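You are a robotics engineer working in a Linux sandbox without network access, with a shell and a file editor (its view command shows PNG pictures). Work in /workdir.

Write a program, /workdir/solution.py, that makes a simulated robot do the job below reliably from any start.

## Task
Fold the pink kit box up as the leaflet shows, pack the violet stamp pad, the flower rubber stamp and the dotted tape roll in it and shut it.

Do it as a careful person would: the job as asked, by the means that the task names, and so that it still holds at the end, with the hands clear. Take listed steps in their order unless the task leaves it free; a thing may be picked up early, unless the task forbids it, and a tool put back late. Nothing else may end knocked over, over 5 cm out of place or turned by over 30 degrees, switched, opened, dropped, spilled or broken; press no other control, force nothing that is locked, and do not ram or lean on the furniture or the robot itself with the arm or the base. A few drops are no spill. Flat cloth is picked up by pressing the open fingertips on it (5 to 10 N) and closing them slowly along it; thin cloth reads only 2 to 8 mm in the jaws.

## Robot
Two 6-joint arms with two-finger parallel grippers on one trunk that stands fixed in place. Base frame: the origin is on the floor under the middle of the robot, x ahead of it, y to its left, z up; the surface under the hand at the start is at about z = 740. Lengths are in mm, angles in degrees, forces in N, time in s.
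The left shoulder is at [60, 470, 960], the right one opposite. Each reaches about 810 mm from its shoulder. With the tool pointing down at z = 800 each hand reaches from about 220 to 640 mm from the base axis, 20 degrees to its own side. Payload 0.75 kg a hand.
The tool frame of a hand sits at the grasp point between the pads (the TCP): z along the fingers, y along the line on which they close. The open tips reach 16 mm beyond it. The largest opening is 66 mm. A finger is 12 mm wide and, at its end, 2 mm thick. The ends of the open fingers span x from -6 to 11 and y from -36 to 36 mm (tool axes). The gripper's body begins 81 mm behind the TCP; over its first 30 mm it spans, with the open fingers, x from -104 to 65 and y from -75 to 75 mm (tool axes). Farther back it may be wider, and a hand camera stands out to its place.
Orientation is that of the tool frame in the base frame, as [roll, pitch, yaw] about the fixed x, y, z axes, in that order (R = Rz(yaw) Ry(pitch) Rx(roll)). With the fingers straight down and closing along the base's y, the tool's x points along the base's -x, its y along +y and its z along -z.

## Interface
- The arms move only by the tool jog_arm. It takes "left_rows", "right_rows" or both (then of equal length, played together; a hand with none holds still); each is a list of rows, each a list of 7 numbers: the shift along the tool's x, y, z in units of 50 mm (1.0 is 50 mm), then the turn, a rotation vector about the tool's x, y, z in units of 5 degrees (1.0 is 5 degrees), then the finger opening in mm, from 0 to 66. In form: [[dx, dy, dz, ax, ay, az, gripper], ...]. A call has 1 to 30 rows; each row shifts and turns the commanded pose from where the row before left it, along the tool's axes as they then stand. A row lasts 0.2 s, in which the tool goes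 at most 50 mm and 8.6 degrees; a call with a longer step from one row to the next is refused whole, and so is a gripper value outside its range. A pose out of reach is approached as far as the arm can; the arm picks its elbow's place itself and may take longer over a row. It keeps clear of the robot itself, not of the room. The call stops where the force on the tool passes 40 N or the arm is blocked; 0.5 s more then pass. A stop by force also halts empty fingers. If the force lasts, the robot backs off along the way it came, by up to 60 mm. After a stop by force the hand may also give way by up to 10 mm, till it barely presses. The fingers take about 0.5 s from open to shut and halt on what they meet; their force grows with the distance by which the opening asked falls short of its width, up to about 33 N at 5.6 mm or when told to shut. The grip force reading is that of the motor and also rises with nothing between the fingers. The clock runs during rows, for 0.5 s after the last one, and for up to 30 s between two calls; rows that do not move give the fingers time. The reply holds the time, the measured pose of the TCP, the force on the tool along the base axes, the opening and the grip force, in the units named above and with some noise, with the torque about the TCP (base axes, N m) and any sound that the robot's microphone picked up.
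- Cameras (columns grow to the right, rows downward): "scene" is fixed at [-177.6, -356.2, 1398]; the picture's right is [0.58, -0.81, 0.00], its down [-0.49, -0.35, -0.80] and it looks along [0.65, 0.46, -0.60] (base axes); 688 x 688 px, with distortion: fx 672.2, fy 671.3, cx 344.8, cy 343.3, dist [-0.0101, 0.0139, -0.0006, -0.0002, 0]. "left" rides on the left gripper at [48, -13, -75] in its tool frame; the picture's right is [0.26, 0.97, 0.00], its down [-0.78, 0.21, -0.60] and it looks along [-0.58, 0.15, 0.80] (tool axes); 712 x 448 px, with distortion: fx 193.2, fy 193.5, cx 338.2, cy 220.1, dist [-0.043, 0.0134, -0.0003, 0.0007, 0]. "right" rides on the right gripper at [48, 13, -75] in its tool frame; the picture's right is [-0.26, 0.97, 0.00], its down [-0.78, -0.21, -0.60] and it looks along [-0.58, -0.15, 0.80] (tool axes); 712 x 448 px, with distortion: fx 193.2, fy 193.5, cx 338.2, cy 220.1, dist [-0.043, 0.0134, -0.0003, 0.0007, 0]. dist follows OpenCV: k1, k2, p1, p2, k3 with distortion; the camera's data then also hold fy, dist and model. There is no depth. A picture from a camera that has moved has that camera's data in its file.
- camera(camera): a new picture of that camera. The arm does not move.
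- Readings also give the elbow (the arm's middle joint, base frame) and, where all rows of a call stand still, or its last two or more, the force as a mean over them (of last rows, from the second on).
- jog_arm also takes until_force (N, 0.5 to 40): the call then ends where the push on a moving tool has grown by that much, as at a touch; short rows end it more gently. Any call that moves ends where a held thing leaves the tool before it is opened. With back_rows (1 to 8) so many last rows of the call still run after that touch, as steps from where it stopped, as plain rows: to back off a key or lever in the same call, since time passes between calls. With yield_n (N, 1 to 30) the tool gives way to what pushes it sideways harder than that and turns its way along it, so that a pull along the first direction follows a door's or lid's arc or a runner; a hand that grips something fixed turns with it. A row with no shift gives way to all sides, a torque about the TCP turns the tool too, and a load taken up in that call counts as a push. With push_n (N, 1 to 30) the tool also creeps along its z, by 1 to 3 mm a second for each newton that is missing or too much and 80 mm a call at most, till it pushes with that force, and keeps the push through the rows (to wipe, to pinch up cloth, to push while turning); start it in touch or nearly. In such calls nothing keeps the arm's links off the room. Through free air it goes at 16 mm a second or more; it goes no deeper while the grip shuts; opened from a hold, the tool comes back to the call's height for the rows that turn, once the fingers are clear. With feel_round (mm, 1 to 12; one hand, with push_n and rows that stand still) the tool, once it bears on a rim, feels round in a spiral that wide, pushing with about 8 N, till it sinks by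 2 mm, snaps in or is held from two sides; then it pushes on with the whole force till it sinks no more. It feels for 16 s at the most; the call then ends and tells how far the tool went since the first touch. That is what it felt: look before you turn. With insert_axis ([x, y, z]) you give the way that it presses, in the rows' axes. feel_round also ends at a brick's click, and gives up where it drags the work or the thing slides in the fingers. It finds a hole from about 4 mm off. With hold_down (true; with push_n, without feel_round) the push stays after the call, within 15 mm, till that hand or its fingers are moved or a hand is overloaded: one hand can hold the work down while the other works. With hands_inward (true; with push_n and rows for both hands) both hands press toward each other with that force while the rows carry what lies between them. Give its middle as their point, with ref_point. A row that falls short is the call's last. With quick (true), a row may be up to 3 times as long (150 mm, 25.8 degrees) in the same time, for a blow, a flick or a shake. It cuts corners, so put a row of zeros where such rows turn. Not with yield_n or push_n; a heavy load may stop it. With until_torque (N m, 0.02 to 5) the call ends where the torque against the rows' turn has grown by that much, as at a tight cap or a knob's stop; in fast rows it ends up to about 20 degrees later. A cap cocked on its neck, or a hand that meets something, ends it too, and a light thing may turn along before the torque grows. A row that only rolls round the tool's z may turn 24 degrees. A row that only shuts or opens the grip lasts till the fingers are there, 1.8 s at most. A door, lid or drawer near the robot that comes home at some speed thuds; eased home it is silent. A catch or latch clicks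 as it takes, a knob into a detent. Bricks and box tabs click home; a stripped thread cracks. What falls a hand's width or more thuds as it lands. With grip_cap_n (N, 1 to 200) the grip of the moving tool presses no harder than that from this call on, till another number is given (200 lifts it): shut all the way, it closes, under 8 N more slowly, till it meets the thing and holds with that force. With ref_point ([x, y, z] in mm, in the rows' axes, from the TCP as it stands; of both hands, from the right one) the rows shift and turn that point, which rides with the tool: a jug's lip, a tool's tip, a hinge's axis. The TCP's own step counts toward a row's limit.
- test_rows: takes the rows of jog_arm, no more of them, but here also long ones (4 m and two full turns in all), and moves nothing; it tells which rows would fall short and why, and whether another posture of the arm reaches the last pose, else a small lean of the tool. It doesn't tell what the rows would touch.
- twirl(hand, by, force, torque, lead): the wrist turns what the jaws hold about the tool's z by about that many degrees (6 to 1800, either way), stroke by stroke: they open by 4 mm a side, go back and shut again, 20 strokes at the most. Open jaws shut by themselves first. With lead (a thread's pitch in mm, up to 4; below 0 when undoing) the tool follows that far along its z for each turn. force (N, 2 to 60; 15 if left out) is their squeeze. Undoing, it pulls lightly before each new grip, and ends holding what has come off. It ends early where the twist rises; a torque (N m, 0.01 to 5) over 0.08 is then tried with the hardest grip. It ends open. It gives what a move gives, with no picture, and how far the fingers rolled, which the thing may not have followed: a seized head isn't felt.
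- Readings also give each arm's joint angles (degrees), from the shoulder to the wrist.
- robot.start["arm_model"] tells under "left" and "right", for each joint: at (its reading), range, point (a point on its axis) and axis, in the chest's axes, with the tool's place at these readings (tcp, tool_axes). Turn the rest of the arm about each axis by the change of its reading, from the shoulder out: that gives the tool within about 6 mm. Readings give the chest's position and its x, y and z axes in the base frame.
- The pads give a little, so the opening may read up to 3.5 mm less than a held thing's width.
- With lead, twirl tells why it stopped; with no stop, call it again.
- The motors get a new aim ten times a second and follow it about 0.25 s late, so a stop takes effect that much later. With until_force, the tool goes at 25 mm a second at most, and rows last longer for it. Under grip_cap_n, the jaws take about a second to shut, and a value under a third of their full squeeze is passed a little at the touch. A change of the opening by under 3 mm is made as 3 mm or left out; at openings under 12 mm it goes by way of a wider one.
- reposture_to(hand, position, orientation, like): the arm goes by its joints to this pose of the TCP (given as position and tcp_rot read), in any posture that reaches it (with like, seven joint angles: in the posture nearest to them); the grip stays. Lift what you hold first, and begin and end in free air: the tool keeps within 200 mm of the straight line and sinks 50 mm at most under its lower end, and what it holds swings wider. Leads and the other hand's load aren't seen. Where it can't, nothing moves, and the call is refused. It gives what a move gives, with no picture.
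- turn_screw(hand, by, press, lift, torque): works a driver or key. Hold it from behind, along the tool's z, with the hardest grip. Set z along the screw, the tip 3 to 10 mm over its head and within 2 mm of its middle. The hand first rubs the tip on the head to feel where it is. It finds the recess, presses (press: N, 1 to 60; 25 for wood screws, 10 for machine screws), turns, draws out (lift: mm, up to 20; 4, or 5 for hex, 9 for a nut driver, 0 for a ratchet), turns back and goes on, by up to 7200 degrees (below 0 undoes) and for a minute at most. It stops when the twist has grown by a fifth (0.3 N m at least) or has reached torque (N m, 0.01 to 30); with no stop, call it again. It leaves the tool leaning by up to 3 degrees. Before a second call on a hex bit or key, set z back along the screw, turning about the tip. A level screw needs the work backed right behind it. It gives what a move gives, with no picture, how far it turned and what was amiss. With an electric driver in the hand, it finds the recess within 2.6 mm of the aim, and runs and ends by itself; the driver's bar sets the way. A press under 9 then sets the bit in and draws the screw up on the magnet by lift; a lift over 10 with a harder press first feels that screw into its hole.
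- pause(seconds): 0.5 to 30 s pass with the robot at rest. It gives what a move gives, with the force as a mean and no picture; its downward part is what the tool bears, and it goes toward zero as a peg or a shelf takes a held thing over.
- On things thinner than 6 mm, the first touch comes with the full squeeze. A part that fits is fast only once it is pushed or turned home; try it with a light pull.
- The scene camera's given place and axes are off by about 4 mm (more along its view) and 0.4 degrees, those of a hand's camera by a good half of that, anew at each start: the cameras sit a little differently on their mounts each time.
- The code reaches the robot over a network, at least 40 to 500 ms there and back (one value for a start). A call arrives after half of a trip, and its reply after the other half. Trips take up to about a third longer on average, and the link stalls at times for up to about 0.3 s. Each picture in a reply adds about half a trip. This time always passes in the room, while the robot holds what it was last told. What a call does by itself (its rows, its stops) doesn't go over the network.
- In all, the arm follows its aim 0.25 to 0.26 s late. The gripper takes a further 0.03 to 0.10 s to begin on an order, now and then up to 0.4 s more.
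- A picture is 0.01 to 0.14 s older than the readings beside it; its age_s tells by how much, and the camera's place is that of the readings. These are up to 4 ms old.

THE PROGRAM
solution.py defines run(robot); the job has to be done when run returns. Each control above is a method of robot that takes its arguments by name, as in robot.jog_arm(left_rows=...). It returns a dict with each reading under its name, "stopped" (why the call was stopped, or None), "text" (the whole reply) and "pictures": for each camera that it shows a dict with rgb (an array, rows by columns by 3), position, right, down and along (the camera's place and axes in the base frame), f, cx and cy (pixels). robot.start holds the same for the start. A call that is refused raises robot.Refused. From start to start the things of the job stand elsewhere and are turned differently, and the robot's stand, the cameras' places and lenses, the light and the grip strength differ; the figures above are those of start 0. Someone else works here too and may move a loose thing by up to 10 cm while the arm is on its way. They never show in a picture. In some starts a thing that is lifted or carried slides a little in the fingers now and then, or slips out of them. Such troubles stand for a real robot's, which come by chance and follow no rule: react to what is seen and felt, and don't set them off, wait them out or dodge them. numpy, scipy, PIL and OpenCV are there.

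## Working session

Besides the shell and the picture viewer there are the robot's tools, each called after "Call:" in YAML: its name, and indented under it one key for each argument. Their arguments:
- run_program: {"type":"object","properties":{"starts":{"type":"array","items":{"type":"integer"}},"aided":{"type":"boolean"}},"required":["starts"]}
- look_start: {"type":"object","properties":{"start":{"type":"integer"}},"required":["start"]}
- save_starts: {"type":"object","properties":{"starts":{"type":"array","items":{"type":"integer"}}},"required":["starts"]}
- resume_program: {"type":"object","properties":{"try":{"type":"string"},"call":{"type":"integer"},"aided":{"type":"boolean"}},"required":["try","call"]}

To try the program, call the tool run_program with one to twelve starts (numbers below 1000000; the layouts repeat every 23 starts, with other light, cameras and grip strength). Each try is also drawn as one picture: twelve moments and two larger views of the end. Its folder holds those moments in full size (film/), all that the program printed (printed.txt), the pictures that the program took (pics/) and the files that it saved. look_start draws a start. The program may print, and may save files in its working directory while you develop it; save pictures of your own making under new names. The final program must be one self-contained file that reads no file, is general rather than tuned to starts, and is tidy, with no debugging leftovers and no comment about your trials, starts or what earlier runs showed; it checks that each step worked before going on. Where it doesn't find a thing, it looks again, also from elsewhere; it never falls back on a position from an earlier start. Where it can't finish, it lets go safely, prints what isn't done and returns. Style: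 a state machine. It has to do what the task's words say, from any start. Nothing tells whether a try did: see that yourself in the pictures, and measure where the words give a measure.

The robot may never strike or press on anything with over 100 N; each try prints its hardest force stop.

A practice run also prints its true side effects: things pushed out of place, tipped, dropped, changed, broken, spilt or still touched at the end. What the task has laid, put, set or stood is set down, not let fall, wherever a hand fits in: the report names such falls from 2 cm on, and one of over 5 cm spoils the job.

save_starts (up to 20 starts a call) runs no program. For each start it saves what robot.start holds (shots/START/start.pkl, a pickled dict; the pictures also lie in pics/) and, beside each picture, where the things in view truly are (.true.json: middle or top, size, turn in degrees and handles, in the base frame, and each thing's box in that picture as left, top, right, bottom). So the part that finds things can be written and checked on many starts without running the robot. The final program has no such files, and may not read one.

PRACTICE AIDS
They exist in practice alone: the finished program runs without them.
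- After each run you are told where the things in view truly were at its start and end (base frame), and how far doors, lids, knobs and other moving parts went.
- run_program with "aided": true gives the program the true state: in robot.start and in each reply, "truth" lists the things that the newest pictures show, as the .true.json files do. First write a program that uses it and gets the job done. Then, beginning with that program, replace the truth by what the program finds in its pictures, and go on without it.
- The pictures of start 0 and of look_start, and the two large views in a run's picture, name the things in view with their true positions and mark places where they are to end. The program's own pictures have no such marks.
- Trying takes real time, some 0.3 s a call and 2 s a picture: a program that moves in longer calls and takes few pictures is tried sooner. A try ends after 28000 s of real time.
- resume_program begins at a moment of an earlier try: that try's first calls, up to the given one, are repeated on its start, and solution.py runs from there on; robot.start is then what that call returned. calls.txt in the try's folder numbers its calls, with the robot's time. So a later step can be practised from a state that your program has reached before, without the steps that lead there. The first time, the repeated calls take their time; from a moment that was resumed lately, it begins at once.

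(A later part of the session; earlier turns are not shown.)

```bash
cd /workdir; wc -l src/*.py; cat src/2_vision.py
```

```text
  261 src/1_geometry.py
  457 src/2_vision.py
  389 src/3_rig.py
  368 src/4_fold.py
  248 src/5_move.py
  235 src/6_job.py
  109 src/tail.py
 2067 total
# ---------------------------------------------------------------- pictures

CARD_COLOUR = np.array([.4117, .2957, .2927])
CELL = 4.                           # the plan of the table: rows go along x, columns along y
PLAN_X, PLAN_Y = np.arange(120, 780, CELL), np.arange(-600, 600, CELL)
PLAN = np.stack(np.meshgrid(PLAN_X, PLAN_Y, indexing='ij'), -1)


def project(lens, camera, points):
    """Pixels of points; those far outside the view stay outside it, on their side."""
    d = app(inv(camera), points)
    z = np.maximum(d[..., 2], np.hypot(d[..., 0], d[..., 1]) / 2.8 + 1e-9)
    x, y = d[..., 0] / z, d[..., 1] / z
    k1, k2, p1, p2, k3 = lens['dist']
    r2 = x * x + y * y
    k = 1 + k1 * r2 + k2 * r2 ** 2 + k3 * r2 ** 3
    return np.stack([lens['f'] * (x * k + 2 * p1 * x * y + p2 * (r2 + 2 * x * x)) + lens['cx'],
                     lens['fy'] * (y * k + p1 * (r2 + 2 * y * y) + 2 * p2 * x * y) + lens['cy']], -1)


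def sample(image, pixels, order=1):
    return map_coordinates(image, [pixels[..., 1], pixels[..., 0]], order=order, mode='nearest')


def peaks(profiles, places):
    """Place and height of each profile's peak."""
    j, i = np.clip(profiles.argmax(1), 1, profiles.shape[1] - 2), np.arange(len(profiles))
    a, b, c = profiles[i, j - 1], profiles[i, j], profiles[i, j + 1]
    shift = np.clip(.5 * (a - c) / np.minimum(a - 2 * b + c, -1e-9), -.5, .5)
    return places[j] + (places[1] - places[0]) * shift, b


def climb(score, start, steps, halvings):
    """Raises the score by changing one number at a time, in ever smaller steps."""
    best, top = np.array(start, float), score(start)
    for scale in .5 ** np.arange(halvings):
        for _ in range(12):
            before = top
            for step in np.r_[np.diag(steps), -np.diag(steps)] * scale:
                value = score(best + step)
                if value > top:
                    best, top = best + step, value
            if top == before:
                break
    return best, top


def on_plan(shapes):
    """The cells of the plan under the outlines."""
    mask = np.zeros(PLAN.shape[:2], np.uint8)
    for points in shapes:
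        cells = (points[:, 1::-1] - [PLAN_Y[0], PLAN_X[0]]) / CELL
        cv2.fillPoly(mask, [np.round(cells * 16).astype(np.int32)], 1, shift=4)
    return mask > 0


def plan_value(layer, points):
    return sample(layer, (np.asarray(points)[..., 1::-1] - [PLAN_Y[0], PLAN_X[0]]) / CELL)


def distance_to(mask):
    return distance_transform_edt(~mask) * CELL if mask.any() else np.full(mask.shape, 999.)


class View:
    """A hand camera's picture with the arm's readings, and the hues that tell things apart."""

    def __init__(self, hand, picture, reading, gains):
        self.hand, self.lens = hand, picture
        U, _, V = np.linalg.svd(np.stack([picture['right'], picture['down'], picture['along']], 1))
        self.q, self.tool = read_joints(reading, hand), read_pose(reading, hand)
        self.mount = inv(self.tool) @ pose(U @ V, picture['position'])
        self.opening = reading[hand + '_gripper_width']
        self.rgb = cv2.GaussianBlur(picture['rgb'].astype(np.float32), (0, 0), .6) * np.float32(gains)
        total = self.rgb.sum(-1)
        self.light = total / 3
        self.red = (self.rgb[..., 0] - self.rgb[..., 1]) / (total + 20)
        self.warm = (self.rgb[..., 1] - self.rgb[..., 2]) / (total + 20)
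        lit = self.light[np.abs(self.red) > .04]
        self.level = np.percentile(lit, 70) if len(lit) > 50 else 120
        dark = (self.light < .5 * self.level) & (np.abs(self.red - .005) < .045) | (self.light < .25 * self.level)
        self.dark = cv2.dilate(cv2.morphologyEx(np.uint8(dark), cv2.MORPH_OPEN, np.ones((3, 3))), np.ones((3, 3)))
        self.pink = self.red - np.maximum(self.warm - .06, 0)
        pink = self.red - np.maximum(self.warm - .045, 0) - np.maximum(-self.warm - .04, 0)
        self.card = np.clip((pink - .035) / .04, -1, 1) * (1 - self.dark)    # 1 card, -1 not, 0 unknown

    def paint(self, camera, shapes):
        mask = np.zeros(self.light.shape, np.uint8)
        for points in shapes:
            cv2.fillPoly(mask, [np.round(project(self.lens, camera, points) * 16).astype(np.int32)], 1, shift=4)
        return mask

    def from_above(self, camera, layer, height):
        """A layer of the picture laid out on the plan; 0 where it is out of view or seen too flat."""
        points = np.dstack([PLAN, np.full(PLAN.shape[:2], height)])
        pixels = project(self.lens, camera, points).astype(np.float32)
        steep = norm(PLAN - camera[:2, 3], axis=-1) < 2 * (camera[2, 3] - height)
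        return cv2.remap(layer.astype(np.float32), pixels[..., 0], pixels[..., 1], cv2.INTER_LINEAR) * steep


def total_under(layer, mask):
    return cv2.mean(layer, mask)[0] * cv2.countNonZero(mask)


# ---------------------------------------------------------------- tracking the box and the arms' errors

# The state: six joint errors and six camera errors for each arm, the box's place and turn, the hinges,
# and the shake of the one picture.
ARM, BOX, ANGLES, SHAKE, SIZE = {'left': 0, 'right': 12}, 24, 30, 44, 50
FINGER_EDGES = [((-1.6, .2, 16), (-23.7, 6.3, -45), 14), ((7.9, 4.1, 16), (16.4, 21.2, -25), 12),
                ((0, .1, 16.3), (6, .1, 16.3), 3)]
CARRIES = np.array([[hinge in lineage(name) for hinge in HINGES] for name in NAMES])


def edge_samples():
    """Points along the panels' edges, with their outward normals, panels and edge numbers."""
    rows = []
    for k, name in enumerate(NAMES):
        corners = np.array(PANELS[name][3], float)
        for j, (a, b) in enumerate(zip(corners, np.roll(corners, -1, 0))):
            length = norm(b - a)
            for t in np.linspace(3 / length, 1 - 3 / length, int(length / 5) if length >= 8 else 0):
                rows.append(([*(a + t * (b - a)), 0], unit([b[1] - a[1], a[0] - b[0], 0]), k, 20 * k + j))
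    return [np.array(column) for column in zip(*rows)]


EDGE_POINT, EDGE_NORMAL, EDGE_PANEL, EDGE_NUMBER = edge_samples()


def twists(frame, x, states):
    """Small motions of frame(x), in its own axes, per unit of each listed state."""
    back, out = inv(frame(x)), np.zeros((6, SIZE))
    for i in states:
        D = back @ frame(x + 1e-5 * np.eye(SIZE)[i])
        out[:, i] = np.array([*D[:3, 3], D[2, 1], D[0, 2], D[1, 0]]) / 1e-5
    return out


def edge_rows(frame, points, slopes, motions):
    """How far edges that are fixed in the frame move in the picture as the frame makes these motions."""
    return np.c_[slopes @ frame[:3, :3], np.cross(points - frame[:3, 3], slopes) @ frame[:3, :3]] @ motions


def edge_pixels(view, camera, points, tangents):
    """Pixels of edge points, the edges' normals there, and pixels moved along them per mm."""
    pixels = project(view.lens, camera, points)
    G = np.stack([project(view.lens, camera, points + .01 * e) - pixels for e in np.eye(3)], -1) / .01
    t = np.einsum('nij,nj->ni', G, tangents)
    normals = np.c_[t[:, 1], -t[:, 0]] / (norm(t, axis=1)[:, None] + 1e-12)
    return pixels, normals, np.einsum('ni,nij->nj', normals, G)


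class Tracker:
    """A Kalman filter that fits the card's and the fingers' outlines to the pictures."""

    def __init__(self):
        self.x, self.postures = np.zeros(SIZE), {}
        self.x[BOX:BOX + 3] = 400, 100, TABLE + HALF
        arm = [*rad([1.5, 1.5, 1.5, 3, 3, 3]), 2.5, 2.5, 3, *rad([.2] * 3)]
        self.P = np.diag(np.array(arm * 2 + [30, 30, .3, 1e-4, 1e-4, rad(6)] + [1e-4] * 20) ** 2)

    def box(self, x=None):
        b = (self.x if x is None else x)[BOX:ANGLES]
        return pose(Rz(b[5]) @ Ry(b[4]) @ Rx(b[3]), b[:3])

    def angles(self, x=None):
        return dict(zip(HINGES, deg((self.x if x is None else x)[ANGLES:SHAKE])))

    def poses(self, x=None):
        return panel_poses(self.box(x), self.angles(x))

    def crease(self, name):
        return crease(self.poses(), name)

    def offsets(self, hand):
        return self.x[ARM[hand]:ARM[hand] + 6]

    def reset(self, i, value, sigma):
        self.x[i] = value
        self.P[i, :] = self.P[:, i] = 0
        self.P[i, i] = sigma ** 2

    def expect(self, name, angle, sigma):
        self.reset(ANGLES + HINGES.index(name), rad(angle), rad(sigma))

    def expect_all(self, angles, sigma):
        for name, angle in angles.items():
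            self.expect(name, angle, sigma)

    def place(self, box):
        self.x[[BOX, BOX + 1, BOX + 5]] = box[0, 3], box[1, 3], rad(yaw_of(box))

    def loosen(self, shift):
        """Allows for the box having slid by about so much."""
        free = [BOX, BOX + 1, BOX + 5]
        self.P[free, free] += np.array([shift, shift, rad(shift / 3)]) ** 2

    def true_pose(self, hand, q, tool, x=None):
        errors = (self.x if x is None else x)[ARM[hand]:ARM[hand] + 6]
        return fk(hand, q + errors) @ inv(fk(hand, q)) @ tool

    def mount(self, view, x):
        errors = x[ARM[view.hand] + 6:ARM[view.hand] + 12]
        return pose(p=errors[:3]) @ view.mount @ pose(turn(errors[3:]))

    def camera(self, view, x=None):
        x = self.x if x is None else x
        shake = pose(turn(x[SHAKE + 3:]), x[SHAKE:SHAKE + 3])
        return self.true_pose(view.hand, view.q, view.tool, x) @ self.mount(view, x) @ shake

    def finger_edges(self, view, x, reach):
        """Measures the fingers' edges: sensitivities, pixel errors and weights."""
        rows = []
        for side, (a, b, count) in product((-1, 1), FINGER_EDGES):
            a, b, core = [np.array([p[0], side * (p[1] + view.opening / 2), p[2]]) for p in (a, b, (3, 1, 0))]
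            rows += [(a + t * (b - a), unit(b - a), core) for t in np.linspace(.07, .97, count)]
        points, tangents, cores = [np.array(column) for column in zip(*rows)]
        camera, first = self.mount(view, x), ARM[view.hand] + 6
        pixels, normals, slopes = edge_pixels(view, camera, points, tangents)
        sign = np.sign((normals * (pixels - project(view.lens, camera, cores))).sum(1))[:, None]
        places = np.arange(-reach - 1.5, reach + 1.6, .5)
        light = sample(view.light, pixels[:, None] + (normals * sign)[:, None] * places[:, None])
        errors, strength = peaks((light[:, 4:] - light[:, :-4]) / (light[:, :-4] + 30), places[2:-2])
        J = -edge_rows(camera, points, slopes * sign, twists(lambda y: self.mount(view, y), x, range(first, first + 6)))
        ok = strength > .35
        return J[ok], errors[ok], np.full(ok.sum(), 3.)

    def skyline(self, view, x):
        """The card's edge points that should be seen against something else."""
        camera, poses = self.camera(view, x), self.poses(x)
        T = np.array([poses[name] for name in NAMES])[EDGE_PANEL]
        middle = np.einsum('nij,nj->ni', T[:, :3, :3], EDGE_POINT) + T[:, :3, 3]
        outward, face = np.einsum('nij,nj->ni', T[:, :3, :3], EDGE_NORMAL), T[:, :3, 2]
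        sight, tangents = camera[:3, 3] - middle, np.cross(face, outward)
        lift = face * (HALF * np.sign((sight * face).sum(1)) * ((sight * outward).sum(1) <= 0))[:, None]
        points, beyond = middle + lift, np.cross(tangents, sight)
        beyond *= (np.sign((beyond * (outward + lift)).sum(1)) / (norm(beyond, axis=1) + 1e-9))[:, None]
        pixels, normals, slopes = edge_pixels(view, camera, points, tangents)
        sign = np.where((slopes * beyond).sum(1) < 0, -1, 1)[:, None]
        ok = ((pixels > 4) & (pixels < np.array(view.light.shape[::-1]) - 5)).all(1)
        ok &= sight @ camera[:3, 2] < -.35 * norm(sight, axis=1)
        for gap in (np.full(len(ok), 2.), np.maximum(4 / (norm(slopes, axis=1) + 1e-9), 4)):
            ok[ok] = ~hidden(poses, camera[:3, 3], points[ok] + beyond[ok] * gap[ok, None])
        return [a[ok] for a in (points, pixels, normals * sign, slopes * sign, EDGE_PANEL, EDGE_NUMBER)]

    def card_edges(self, view, x, sigmas):
        """Measures the card's edges: sensitivities, pixel errors, weights, tolerances; and how many are due."""
        points, pixels, normals, slopes, panel, number = self.skyline(view, x)
        if len(points) < 10:
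            return np.zeros((0, SIZE)), ZERO[:0], ZERO[:0], ZERO[:0], 0
        own, poses = [*range(ARM[view.hand], ARM[view.hand] + 12), *range(SHAKE, SIZE)], self.poses(x)
        J = edge_rows(self.box(x), points, slopes, twists(self.box, x, range(BOX, ANGLES)))
        J -= edge_rows(self.camera(view, x), points, slopes, twists(lambda y: self.camera(view, y), x, own))
        for j, name in enumerate(HINGES):
            F = crease(poses, name)
            J[:, ANGLES + j] = CARRIES[panel, j] * (np.cross(points - F[:3, 3], F[:3, 1]) * slopes).sum(1)
        reach = np.clip(sigmas * np.sqrt(((J @ self.P) * J).sum(1)), 2.5, 40)[:, None]
        places = np.arange(-np.ceil(reach.max()) - 2, np.ceil(reach.max()) + 2.1, .5)
        line = pixels[:, None] + normals[:, None] * places[:, None]
        pink, dark, places = sample(view.pink, line), sample(view.dark, line, 0), places[2:-2]
        inner, outer = pink[:, :-4], pink[:, 4:]
        void = (dark[:, :-4] + dark[:, 4:] > 0) | (inner < .01) | (outer > .03) | (np.abs(places) > reach + 1)
        errors, strength = peaks(np.where(void, 0, inner - outer) * (1 - .3 * np.abs(places) / (reach + 1)), places)
        ok = strength > .03
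        weights = 4 / (1 + np.bincount(number[ok], minlength=number.max() + 1)[number] / 4)
        due = (~dark[:, 2:-2][:, np.abs(places) < 2.6].any(1)).sum()
        return J[ok], errors[ok], weights[ok], np.maximum(reach[ok, 0] / 5, .5), due

    def update(self, view, fingers=False):
        """Takes a picture in if the model can be fitted to it, and tells whether it could."""
        joints = np.arange(6) + ARM[view.hand]
        moved = np.abs(view.q - self.postures.get(view.hand, view.q + 1)).max()
        self.P[joints, joints] += rad(.25) ** 2 * min(moved / .5, 1)
        self.postures[view.hand] = view.q
        for i, sigma in enumerate([.3] * 3 + [rad(.08)] * 3):
            self.reset(SHAKE + i, 0, sigma)
        x = self.x
        for _ in range(3):
            x, information, view.fit = self.fit(view, x, fingers)
            if view.fit > .85:
                break
        if view.fit < .5:
            return False
        P = np.linalg.inv(information)
        self.x, self.P = x, (P + P.T) / 2
        return True

    def fit(self, view, x, fingers):
        """A robust fit from x on, in ever narrower searches; also gives the share of the edges that it meets."""
        prior = np.linalg.inv(self.P)
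        for k, sigmas in enumerate((3, 2.5, 1.7, 1.2, .8, .5, .3, .15, .05)):
            J, errors, weights, tolerance, due = self.card_edges(view, x, sigmas)
            count, power, step = len(errors), 1 if k < 4 else 2, np.zeros(SIZE)
            if fingers:
                more = self.finger_edges(view, x, max(2, 12 - 2 * k))
                J, errors, weights = [np.r_[a, b] for a, b in zip((J, errors, weights), more)]
                tolerance = np.r_[tolerance, np.full(len(errors) - count, max(.5, 2.5 - .5 * k))]
            for _ in range(8):
                w = weights * (.5 / tolerance / (1 + ((errors - J @ step) / tolerance) ** 2)) ** power
                information = J.T @ (J * w[:, None]) + prior
                step = np.linalg.solve(information, J.T @ (w * errors) - prior @ (x - self.x))
            x = x + step
        return x, information, (np.abs(errors - J @ step)[:count] < 1.2).sum() / max(due, 25)

    def search(self, view):
        """Looks for the box, folded as it is, anywhere on the table."""
        seen, found = view.from_above(self.camera(view), view.card, TABLE + HALF), []
        seen, half = np.pad(seen, 80), 80
        for yaw in range(0, 360, 5):
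            shapes = outlines(panel_poses(flat_pose(PLAN_X[half], PLAN_Y[half], yaw, 0), self.angles()))
            card = on_plan(shapes)[:2 * half + 1, :2 * half + 1]
            template = card - .7 * (~card & (distance_to(card) < 24))
            _, top, _, (j, i) = cv2.minMaxLoc(cv2.matchTemplate(np.float32(seen), np.float32(template), cv2.TM_CCORR))
            found.append((top, PLAN_X[i], PLAN_Y[j], yaw))
        self.place(flat_pose(*max(found)[1:], 0))

    def match(self, views, hinges):
        """Moves the box and the given hinges (name: range) till the model covers the pictures' pink."""
        cameras, count = [self.camera(view) for view in views], len(hinges)
        free = [BOX, BOX + 1, BOX + 5] + [ANGLES + HINGES.index(name) for name in hinges]
        low, high = rad(np.reshape(list(hinges.values()), (count, 2))).T

        def state(values):
            x = self.x.copy()
            x[free] = *values[:3], *np.clip(values[3:], low, high)
            return x

        def cover(values):
            x = state(values)
            change = norm((x - self.x)[BOX:BOX + 2]) + np.abs(deg(x - self.x)[BOX + 5:SHAKE]).sum()
            shapes = outlines(self.poses(x))
            return sum(total_under(v.card, v.paint(c, shapes)) for v, c in zip(views, cameras)) - 1.5 * change
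        grid = list(product(*[np.arange(a, b + .01, rad(3 * count)) for a, b in zip(low, high)]))
        fits = [climb(cover, self.x[free], [12, 12, rad(4)] + [rad(4)] * count, 4)]
        for start in (self.x[free], fits[0][0]) if hinges else ():
            start = max((np.r_[start[:3], angles] for angles in grid), key=cover)
            fits.append(climb(cover, start, [12, 12, rad(4)] + [rad(4)] * count, 4))
        x = state(max(fits, key=lambda fit: fit[1])[0])
        self.place(self.box(x))
        self.loosen(4)
        for name in hinges:
            self.expect(name, self.angles(x)[name], 4)

    def has_moved(self, view):
        """Whether the picture's pink puts the box somewhere else."""
        before = self.x.copy(), self.P.copy()
        self.match([view], {})
        shift = norm((self.x - before[0])[BOX:BOX + 2])
        self.x, self.P = before
        return shift > 9


# ---------------------------------------------------------------- the table and the things to pack

class Table:
    """A plan of the table top: how far it goes, and where other things stand on it."""

    def __init__(self, tracker, views):
        card = on_plan(outlines(tracker.poses()))
        ring = ~card & (distance_to(card) < 30)
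        layers = [[view.from_above(tracker.camera(view), layer * (1 - view.dark), TABLE)
                   for layer in (1, view.red, view.warm, view.light / view.level)] for view in views]
        seen, red, warm, light = np.moveaxis(np.array(layers), 1, 0)
        seen = seen > .99
        self.hue = np.median(red[seen & ring]), np.median(warm[seen & ring])
        bare = (seen & self.is_bare(red, warm)).any(0) | card
        bare = cv2.morphologyEx(bare.astype(np.uint8), cv2.MORPH_OPEN, np.ones((3, 3)))
        parts = cv2.connectedComponents(bare, connectivity=4)[1]
        hull = cv2.convexHull(np.argwhere(parts == np.median(parts[card]))[:, ::-1].astype(np.int32))
        self.top = cv2.fillConvexPoly(np.zeros_like(bare), hull, 1) > 0
        self.taken = cv2.morphologyEx(np.uint8(self.top & (bare == 0)), cv2.MORPH_OPEN, np.ones((3, 3))) > 0
        self.edge = np.median(PLAN_X[self.top[:, np.abs(PLAN_Y - 50) < 200].argmax(0)])
        white = (seen & (np.abs(red - .01) < .025) & (np.abs(warm - .03) < .04) & (light > .8)).any(0)
        white &= (bare == 0) & (PLAN[..., 0] > self.edge + 150) & (distance_to(self.top) < 60)
        patches = cv2.connectedComponents(cv2.morphologyEx(np.uint8(white), cv2.MORPH_OPEN, np.ones((8, 8))))[1]
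        self.to_leaflet = distance_to((patches > 0) & (np.bincount(patches.ravel())[patches] > 250))

    def is_bare(self, red, warm):
        return (np.abs(red - self.hue[0]) < .028) & (np.abs(warm - self.hue[1]) < .035)


def is_violet(view):
    return (view.warm < -.05) & (view.red > .01)


def is_yellow(view):
    return (view.warm > .165) & (view.red > .03)


def is_wood(view):
    return (view.warm > .06) & (view.warm <= .165) & (view.red > .025)


class Item:
    """A thing to pack: its size as it lies, its place and turn, and its place in the box."""

    def __init__(self, name, size, is_colour, slot, is_round=False):
        self.name, self.is_colour, self.slot = name, is_colour, slot
        self.flat_size = self.size = size
        self.is_round, self.place, self.set_down = is_round, None, False

    def pose(self):
        return flat_pose(*self.place, TABLE)

    def corners(self, place=None, size=None):
        length, width, height = size or self.size
        if self.is_round and length == width:
            rim = [(length / 2 * np.cos(a), width / 2 * np.sin(a)) for a in np.arange(16) * np.pi / 8]
        else:
            rim = [(x * length / 2, y * width / 2) for x, y in ((1, 1), (-1, 1), (-1, -1), (1, -1))]
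        T = flat_pose(*(self.place if place is None else place), TABLE)
        return app(T, [(x, y, z) for z in (0, height) for x, y in rim])

    def footprint(self):
        corners = self.corners()
        return corners[:len(corners) // 2]

    def radius(self):
        return norm(self.footprint()[0, :2] - self.place[:2])

    def find(self, view, camera, table, region):
        """Looks for the item in a region of the plan. Gives how well it was seen, its place and its size."""
        own = self.is_colour(view)
        others = (is_violet(view) | is_yellow(view) | is_wood(view)) & ~own
        ground = (view.card > .5) & ~own | table.is_bare(view.red, view.warm)
        votes = np.float32(own) - ground - (others if self.is_colour is is_wood else 0)
        blob = cv2.blur(view.from_above(camera, np.float32(own) - .5 * others, TABLE + 15), (11, 11)) * region
        blob *= cv2.blur(view.from_above(camera, ground, TABLE + 15), (27, 27)) > .3
        if blob.max() < .15:
            return 0, None, None

        def cover(place, size, layer=votes):
            hull = cv2.convexHull(np.float32(project(view.lens, camera, self.corners(place, size))))
            mask = cv2.fillConvexPoly(np.zeros(own.shape, np.uint8), np.int32(np.round(hull * 16)), 1, shift=4)
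            return total_under(layer, mask)
        length, width, height = self.flat_size
        xy, fits = PLAN[np.unravel_index(blob.argmax(), blob.shape)], []
        for size, weight in (self.flat_size, 1), ((length, height, width), .85):
            turns = not (self.is_round and size == self.flat_size)
            for yaw in (0, 45, 90, 135) if turns else (0,):
                place, score = climb(lambda p: cover(p, size), [*xy, yaw], [6, 6, 16 * turns], 5)
                fits.append((score * weight, tuple(place), size))
        _, place, size = max(fits)
        if plan_value(np.float32(region), [place[:2]])[0] < .5:
            return 0, None, None
        pixels = project(view.lens, camera, self.corners(place, size))
        whole = (pixels > 0).all() and (pixels < own.shape[::-1]).all()
        share = cover(place, size) / (cover(place, size, np.ones_like(votes)) + 1)
        return share * (1 if whole else .5), np.array(place), size


def kit_items():
    return [Item('stamp pad', (70, 46, 17), is_violet, (0, 3)),
            Item('rubber stamp', (42, 42, 19), is_wood, (-54, 3)),
            Item('tape roll', (45, 45, 18), is_yellow, (53, 3), is_round=True)]
```

```bash
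cd /workdir; cat src/3_rig.py
```

```text
# ---------------------------------------------------------------- driving the soft arms

STIFFNESS = np.array([73, 276, 260, 62, 100, 60.])      # of the joints, N m per radian
PARK = {'left': pose(pointing(-20, 0), [280, 400, 1020]), 'right': pose(pointing(20, 0), [280, -400, 1020])}
FULL_GRIP = 200


def lead(q, way):
    """How far the command has to lead joints that move the given ways, for friction and sag."""
    out = UPPER_ARM[0] * np.cos(q[1]) + UPPER_ARM[1] * np.sin(q[1])
    friction = np.array([.22, .36 + .0017 * abs(out), .48, .13, .13, .13])
    return rad(friction * way + [0, -.1 - .0007 * out, -.07, 0, 0, 0])


class Arm:
    """What an arm was last told: the commanded pose, and the joints, grip and push that were meant."""

    def __init__(self, hand, reading):
        self.hand, self.grip = hand, float(np.clip(reading[hand + '_gripper_width'], 0, 66))
        self.start_over(reading)

    def start_over(self, reading):
        self.command, self.goal, self.push = read_pose(reading, self.hand), self.joints(reading), ZERO
        self.pull, self.way, self.run = self.goal, np.zeros(6), np.zeros(6)

    def joints(self, reading):
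        coarse, fine = read_joints(reading, self.hand), ik(self.hand, read_pose(reading, self.hand))
        return fine if fine is not None and np.abs(fine - coarse).max() < .005 else coarse

    def command_for(self, q, push):
        """The pose to ask for so that the arm gets to q and its fingertips push with the given force."""
        T, points, axes = chain(self.hand, q)
        pull = q + np.cross(axes, app(T, [0, 0, 16]) - points) @ push / 1000 / STIFFNESS
        moved = np.abs(pull - self.pull) > rad(.04)
        way = np.where(moved, np.sign(pull - self.pull), self.way)
        self.run = np.where(way == self.way, self.run, 0) + np.abs(pull - self.pull) * moved
        self.way, self.pull = way, np.where(moved, pull, self.pull)
        return fk(self.hand, pull + lead(q, way))

    def learn(self, reading):
        """After a move through free air: puts the joints' miss down to our record of the command."""
        miss = self.goal - self.joints(reading)
        if np.abs(miss[[3, 5]]).max() > rad(.8):
            miss[[3, 5]] = miss[[3, 5]].sum() / 2 * np.cos(self.goal[4])
        miss = .8 * np.where(self.run > rad(.1), miss, 0)
        self.command = self.command @ inv(fk(self.hand, self.goal)) @ fk(self.hand, self.goal - miss)
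        self.pull = self.pull - miss


class Rig:
    """The robot and all that is known of the scene. Poses here are true ones, not the arms' readings."""

    def __init__(self, robot):
        self.robot, self.reading, self.tracker = robot, robot.start, Tracker()
        self.arms = {hand: Arm(hand, robot.start) for hand in HANDS}
        self.gains = {hand: np.ones(3) for hand in HANDS}
        self.table, self.items = None, kit_items()
        self.clicks, self.holder = 0, None

    def now(self, hand):
        return self.tracker.true_pose(hand, read_joints(self.reading, hand), read_pose(self.reading, hand))

    def aim(self, hand):
        return fk(hand, self.arms[hand].goal + self.tracker.offsets(hand))

    def miss(self, hand):
        return app(self.now(hand), PAD) - app(self.aim(hand), PAD)

    def opening(self, hand):
        return self.reading[hand + '_gripper_width']

    def pressing(self, hand):
        return self.arms[hand].push.any()

    def angle(self, name):
        return self.tracker.angles()[name]

    def joints(self, hand, T):
        q = ik(hand, T)
        if q is None or q[4] < rad(6):
            raise Trouble(f'a place is out of the {hand} hand\'s reach')
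        return q - self.tracker.offsets(hand)

    def play(self, tracks, free=False, restarts=4, **options):
        """Runs tracks (hand: rows of joints, grip and push) of the same length together."""
        steps, last = [], {hand: self.arms[hand].command for hand in tracks}
        for i in range(len(next(iter(tracks.values())))):
            new = {hand: self.arms[hand].command_for(track[i][0], track[i][2]) for hand, track in tracks.items()}
            moves = [inv(last[hand]) @ new[hand] for hand in tracks]
            parts = 1 + int(max(max(norm(D[:3, 3]) / 49, deg(norm(turn_of(D[:3, :3]))) / 8.4) for D in moves))
            steps += [(i, {hand: between(last[hand], new[hand], (j + 1) / parts) for hand in tracks})
                      for j in range(parts)]
            last = new
        for first in range(0, len(steps), 30):
            batch, rows = steps[first:first + 30], {hand + '_rows': [] for hand in tracks}
            for (i, step), hand in product(batch, tracks):
                arm = self.arms[hand]
                D = inv(arm.command) @ step[hand]
                arm.command, (arm.goal, arm.grip, arm.push) = step[hand], tracks[hand][i]
                rows[hand + '_rows'].append(np.r_[D[:3, 3] / 50, deg(turn_of(D[:3, :3])) / 5, arm.grip].tolist())
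            self.take(self.robot.jog_arm(**rows, **options))
            for hand in tracks:
                if hand + ' hand out of reach' in self.reading['text']:
                    self.arms[hand].command = read_pose(self.reading, hand)
            why = self.reading['stopped']
            if why:                 # a stop puts both arms' commands where the hands are
                held = {hand: (arm.goal, arm.grip, arm.push) for hand, arm in self.arms.items() if self.pressing(hand)}
                for arm in self.arms.values():
                    arm.start_over(self.reading)
                if 'left the tool' not in why or not restarts:
                    raise Trouble('a move was stopped')
                row = re.search(r'row (\d+)', why)
                i = batch[min(int(row.group(1)), len(batch)) - 1 if row else -1][0]
                rest = {hand: track[i:] for hand, track in tracks.items()}
                still = {hand: [row] * len(next(iter(rest.values()))) for hand, row in held.items()}
                return self.play({**still, **rest}, free, restarts - 1, **options)
        for hand in tracks:
            astray = norm(self.miss(hand)) > 35
            if (norm(self.reading[hand + '_ft_force']) < 20 if astray else free) and not self.pressing(hand):
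                self.arms[hand].learn(self.reading)
            if astray:
                raise Trouble(f'the {hand} hand is held back')

    def take(self, reading):
        self.reading = reading
        self.clicks += sum(line.count('click') for line in reading['text'].splitlines() if line.startswith('heard'))

    def follow(self, hand, path, **options):
        """Runs a path: rows of pose, grip and push."""
        self.play({hand: [(self.joints(hand, T), grip, push) for T, grip, push in path]}, **options)

    def go(self, hand, *goals, grip=None, push=ZERO, step=15, **options):
        """Goes in straight lines through the poses, easing into the last."""
        poses, A = [], self.aim(hand)
        for k, B in enumerate(goals):
            length = norm(A[:3, 3] - B[:3, 3])
            n = int(np.ceil(max(length / step, deg(norm(turn_of(A[:3, :3].T @ B[:3, :3]))) / 6, 1)))
            shares = list(np.arange(1, n + 1) / n)
            if k == len(goals) - 1 and length / n > 5:
                shares.insert(-1, 1 - .3 / n)
            poses += [between(A, B, t) for t in shares]
            A = B
        self.follow(hand, [(T, self.arms[hand].grip if grip is None else grip, push) for T in poses], **options)

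    def jaws(self, hand, grip, rows=3, cap=FULL_GRIP):
        self.follow(hand, [(self.aim(hand), grip, ZERO)] * rows, grip_cap_n=cap)

    def swing(self, hand, T, grip=None):
        """A track to the pose that is straight in the joints."""
        arm, q = self.arms[hand], self.joints(hand, T)
        n = max(1, int(np.ceil((np.abs(q - arm.goal) / rad([3, 3, 3, 6, 6, 7])).max())))
        return [(arm.goal + (q - arm.goal) * t / n, arm.grip if grip is None else grip, ZERO)
                for t in [*range(1, n), n - .4, n - .1, n]]

    def settle(self, hand, tries=2):
        arm = self.arms[hand]
        for _ in range(tries):
            if norm(self.miss(hand)) > .7:
                arm.pull, arm.run = arm.joints(self.reading), np.zeros(6)
                self.play({hand: [(arm.goal, arm.grip, arm.push)]}, free=True)

    def wait(self, seconds):
        self.take(self.robot.pause(seconds=seconds))

    def snap(self, hand):
        return View(hand, self.robot.camera(camera=hand)['pictures'][hand], self.reading, self.gains[hand])

    def see(self, hand, slide=1.5):
        """Corrects the box's place from where the hand is."""
        self.tracker.loosen(slide)
        view = self.snap(hand)
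        if not self.tracker.update(view) and self.tracker.has_moved(view):
            raise Trouble('the box is not where it was')


# ---------------------------------------------------------------- choosing poses

def hand_balls(hand, opening):
    """Balls (x, y, z, radius) that fill the hand's body and then its fingers, in tool axes."""
    camera = -15 if hand == 'left' else 15
    balls = [(x, y, z, 12) for x in (-13, 18) for y in (-63, -32, 0, 32, 63) for z in (-93, -105)]
    balls += [(55, camera, -86, 15), (38, camera, -98, 10)] + [(0, 0, z, 32) for z in (-135, -165, -200)]
    balls += [(x, y, z, 15) for x in (-45, -68, -89) for y in (-11, 11) for z in (-107, -127)]
    finger = ((-11, 17, -45, 12), (9, 17, -45, 12), (0, 20, -68, 14), (-5, 11, -20, 8), (7, 11, -20, 8))
    balls += [(x, side * (opening / 2 + y), z, r) for side in (-1, 1) for x, y, z, r in finger]
    return np.array(balls, float)


def arm_balls(hand, q, opening):
    """Balls that fill the hand and the forearm; the last 15 are the fingers' and the forearm's."""
    (T, points, _), balls = chain(hand, q), hand_balls(hand, opening)
    forearm = [[*(points[3] + t * (points[2] - points[3])), 36] for t in (.15, .35, .55, .8, 1)]
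    return np.r_[np.c_[app(T, balls[:, :3]), balls[:, 3]], forearm]


def arm_now(rig, hand):
    return arm_balls(hand, read_joints(rig.reading, hand) + rig.tracker.offsets(hand), rig.opening(hand))


def swept(rig, hand, path):
    return np.concatenate([arm_balls(hand, rig.joints(hand, T) + rig.tracker.offsets(hand), opening)
                           for T, opening, *_ in path])


def gap(A, B):
    return (norm(A[:, None, :3] - B[None, :, :3], axis=2) - A[:, None, 3] - B[None, :, 3]).min()


def card_gap(poses, balls):
    gaps = []
    for name, T in poses.items():
        p = app(inv(T), balls[:, :3])
        beyond = np.maximum(np.maximum(RIMS[name].min(0) - p, p - RIMS[name].max(0)), 0)
        gaps.append((norm(beyond, axis=1) - balls[:, 3]).min() - HALF)
    return min(gaps)


def room_gap(rig, balls):
    """The least distance to the table, the robot's stand and the leaflet, which leans away."""
    x, z, r = balls[:, 0], balls[:, 2], balls[:, 3]
    gaps = np.minimum(z - TABLE, np.hypot(np.maximum(x - 178, 0), np.maximum(z - 835, 0)))
    if rig.table:
        gaps = np.minimum(gaps, plan_value(rig.table.to_leaflet, balls[:, :2]) + .25 * (z - TABLE))
    return (gaps - r).min()


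def comfort(q):
    """1 or more well away from the joints' limits and a straight wrist or elbow; 0 at the least that works."""
    d = deg(q)
    return min((d[4] - 13) / 14, (122 - d[4]) / 10, (d[2] - 28) / 22, (170 - d[2]) / 10, (68 - d[1]) / 8,
               (125 - abs(d[3])) / 25, (168 - abs(d[5])) / 15)


def rate(rig, hand, path, avoid=None, fingers_clear=False):
    """Rates rows of pose, opening and panels to keep off (or None): about 1 if easy, under 0 if not to be done."""
    marks = []
    for T, opening, panels in path:
        q = ik(hand, T)
        if q is None:
            return -9
        marks.append(comfort(q - rig.tracker.offsets(hand) * [1, 1, 1, 0, 1, 0]))
        if marks[-1] < 0:
            return marks[-1] - 1
        balls = arm_balls(hand, q, opening)
        marks.append((room_gap(rig, balls) - 1) / 8)
        if panels:
            marks.append((card_gap(panels, balls if fingers_clear else balls[:-15]) - 3) / 12)
        if avoid is not None:
            marks.append((gap(balls, avoid) - 4) / 20)
    return min(min(marks), 1) + .02 * min(np.mean(marks), 3)


def choose(options, rating, cost, purpose):
    """The option with the best rating less its cost."""
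    best, top, mark = None, -np.inf, -9
    for option in sorted(options, key=lambda o: cost(*o)):
        if 1.06 - cost(*option) <= top:
            break
        value = rating(*option)
        if value - cost(*option) > top:
            best, top, mark = option, value - cost(*option), value
    if mark < -.6:
        raise Trouble('there is no way to ' + purpose)
    return best


# ---------------------------------------------------------------- plain moves and looks

def above_all(rig, hand, T):
    """The pose, raised if need be to the height at which a hand travels, and then drawn in to stay in reach."""
    top = max(850, 50 + max(points[:, 2].max() for points in outlines(rig.tracker.poses())))
    if T[2, 3] > top - 1:
        return T
    high = up(T, top - T[2, 3])
    x, y, z = app(high, [0, 0, -WRIST]) - shoulder(hand)
    return pose(p=np.array([x, y, 0]) * min(np.sqrt(580 ** 2 - z ** 2) / np.hypot(x, y) - 1, 0)) @ high


def rise(rig, hand):
    high = above_all(rig, hand, rig.aim(hand))
    if high[2, 3] > rig.aim(hand)[2, 3]:
        rig.go(hand, high, step=25)


def park(rig, *hands):
    for hand in hands:
        if norm(rig.aim(hand)[:3, 3] - PARK[hand][:3, 3]) > 40:
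            rise(rig, hand)
            rig.play({hand: rig.swing(hand, PARK[hand])}, free=True)


def travel(rig, hand, T, grip):
    """Goes over the top of the box to the pose; an idle other hand makes way."""
    rise(rig, hand)
    high, other = above_all(rig, hand, T), arm_now(rig, OTHER[hand])
    way = [q + rig.tracker.offsets(hand) for q, _, _ in rig.swing(hand, high) + rig.swing(hand, T)[-1:]]
    if not rig.pressing(OTHER[hand]) and min(gap(arm_balls(hand, q, 66), other) for q in way) < 60:
        park(rig, OTHER[hand])
    rig.play({hand: rig.swing(hand, high, grip)}, free=True)
    if high[2, 3] > T[2, 3]:
        rig.go(hand, T, step=25, free=True)


def touch(rig, hand, R, place, tip, force):
    """Comes down on the place until the tip stalls, and presses; gives how much higher the tip stands."""
    goal = at(R, place, tip)
    rig.go(hand, up(goal, 3), step=6)
    height = app(rig.now(hand), tip)[2] - place[2]
    for depth in np.arange(1, -10, -2.):
        rig.go(hand, up(goal, depth))
        before, height = height, app(rig.now(hand), tip)[2] - place[2]
        if before - height < .7 and height - depth > 1.2:
            rig.go(hand, up(goal, height), push=DOWN * force)
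            return height
    raise Trouble('a fingertip found nothing to press on')


def hold(rig, hand, spots, path, panels=None, force=24):
    """Presses the box down on one of the spots (panel, x, y), clear of the other hand's path."""
    avoid, poses, grip = swept(rig, OTHER[hand], path), rig.tracker.poses(), 12

    def contact(k, toward, tilt, roll):
        R = pointing(toward, tilt) @ Rz(rad(roll))
        return R, app(poses[spots[k][0]], [*spots[k][1:], HALF]), lowest_tip(R, grip)

    def rating(*option):
        T = at(*contact(*option))
        return rate(rig, hand, [(T, grip, panels or poses), (T, grip, poses), (up(T, 60), grip, None)], avoid)
    bearings = np.arange(0, 121, 30) * (-1 if hand == 'left' else 1)
    option = choose(product(range(len(spots)), bearings, (10, 20, 30, 40), (0, 180)), rating,
                    lambda k, toward, tilt, roll: tilt / 300 + k / 100, 'hold the box down')
    travel(rig, hand, up(at(*contact(*option)), 12), grip)
    rig.holder = hand
    touch(rig, hand, *contact(*option), force)


def unhold(rig, hand, height=20):
    T = rig.aim(hand)
    rig.go(hand, T)
    rig.go(hand, up(T, height), step=8)


def look_down(rig, hand, target, across, distance):
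    """A picture of the target from above, with its long side along the given direction."""
    b, poses = rad(bearing(hand, target)), rig.tracker.poses()
    avoid = arm_now(rig, OTHER[hand]) if rig.pressing(OTHER[hand]) else None

    def vantage(tilt, flip, twist, farther):
        R = turn(rad(tilt) * np.array([np.sin(b), -np.cos(b), 0])) @ fingers_down(Rz(rad(flip + twist)) @ across)
        return at(R, target, np.array([48, 0, -75]) + (distance + farther) * np.array([-.14, 0, .99]))
    option = choose(product((0, 10, 20, 30, 40), (0, 180), (0, -25, 25), (0, 40, 80, -40)),
                    lambda *o: rate(rig, hand, [(up(vantage(*o), dz), 66, poses) for dz in (0, -15)], avoid, True),
                    lambda tilt, flip, twist, farther: tilt / 120 + abs(twist) / 150 + abs(farther) / 250, 'look')
    travel(rig, hand, vantage(*option), 66)
    return rig.snap(hand)


def inspect(rig, hand, spots, axis, distance, hinges=None):
    """Looks down on spots of the blank, finds the box again and measures the hinges (name: range)."""
    tracker, hinges = rig.tracker, hinges or {}
    for attempt in range(3):
        box = tracker.box()
        views = [look_down(rig, hand, app(box, [*spot, 0]), box[:3, axis], distance + 50 * attempt) for spot in spots]
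        before = tracker.x.copy(), tracker.P.copy()
        tracker.match(views, hinges)
        if any([tracker.update(view) for view in views]):
            return views[0]
        tracker.x, tracker.P = before
        if attempt and not rig.pressing(OTHER[hand]):
            find_box(rig, hand, hinges)
    raise Trouble('the box does not look as it should')


def find_box(rig, hand, hinges=None, fingers=False):
    """Searches the table for the box, from one place after another."""
    tracker = rig.tracker
    x, y = np.clip(tracker.box()[:2, 3], [350, -100], [450, 150])
    for dx, dy in (0, 40), (70, 0), (-60, 0), (0, -100), (0, 150):
        view = look_down(rig, hand, np.array([x + dx, y + dy, TABLE]), [0, 1, 0], 350)
        before = tracker.x.copy(), tracker.P.copy()
        tracker.search(view)
        tracker.match([view], hinges or {})
        tracker.loosen(10)
        if tracker.update(view, fingers) and view.fit > .65:
            return view
        tracker.x, tracker.P = before
    raise Trouble('the box is not to be found')
```

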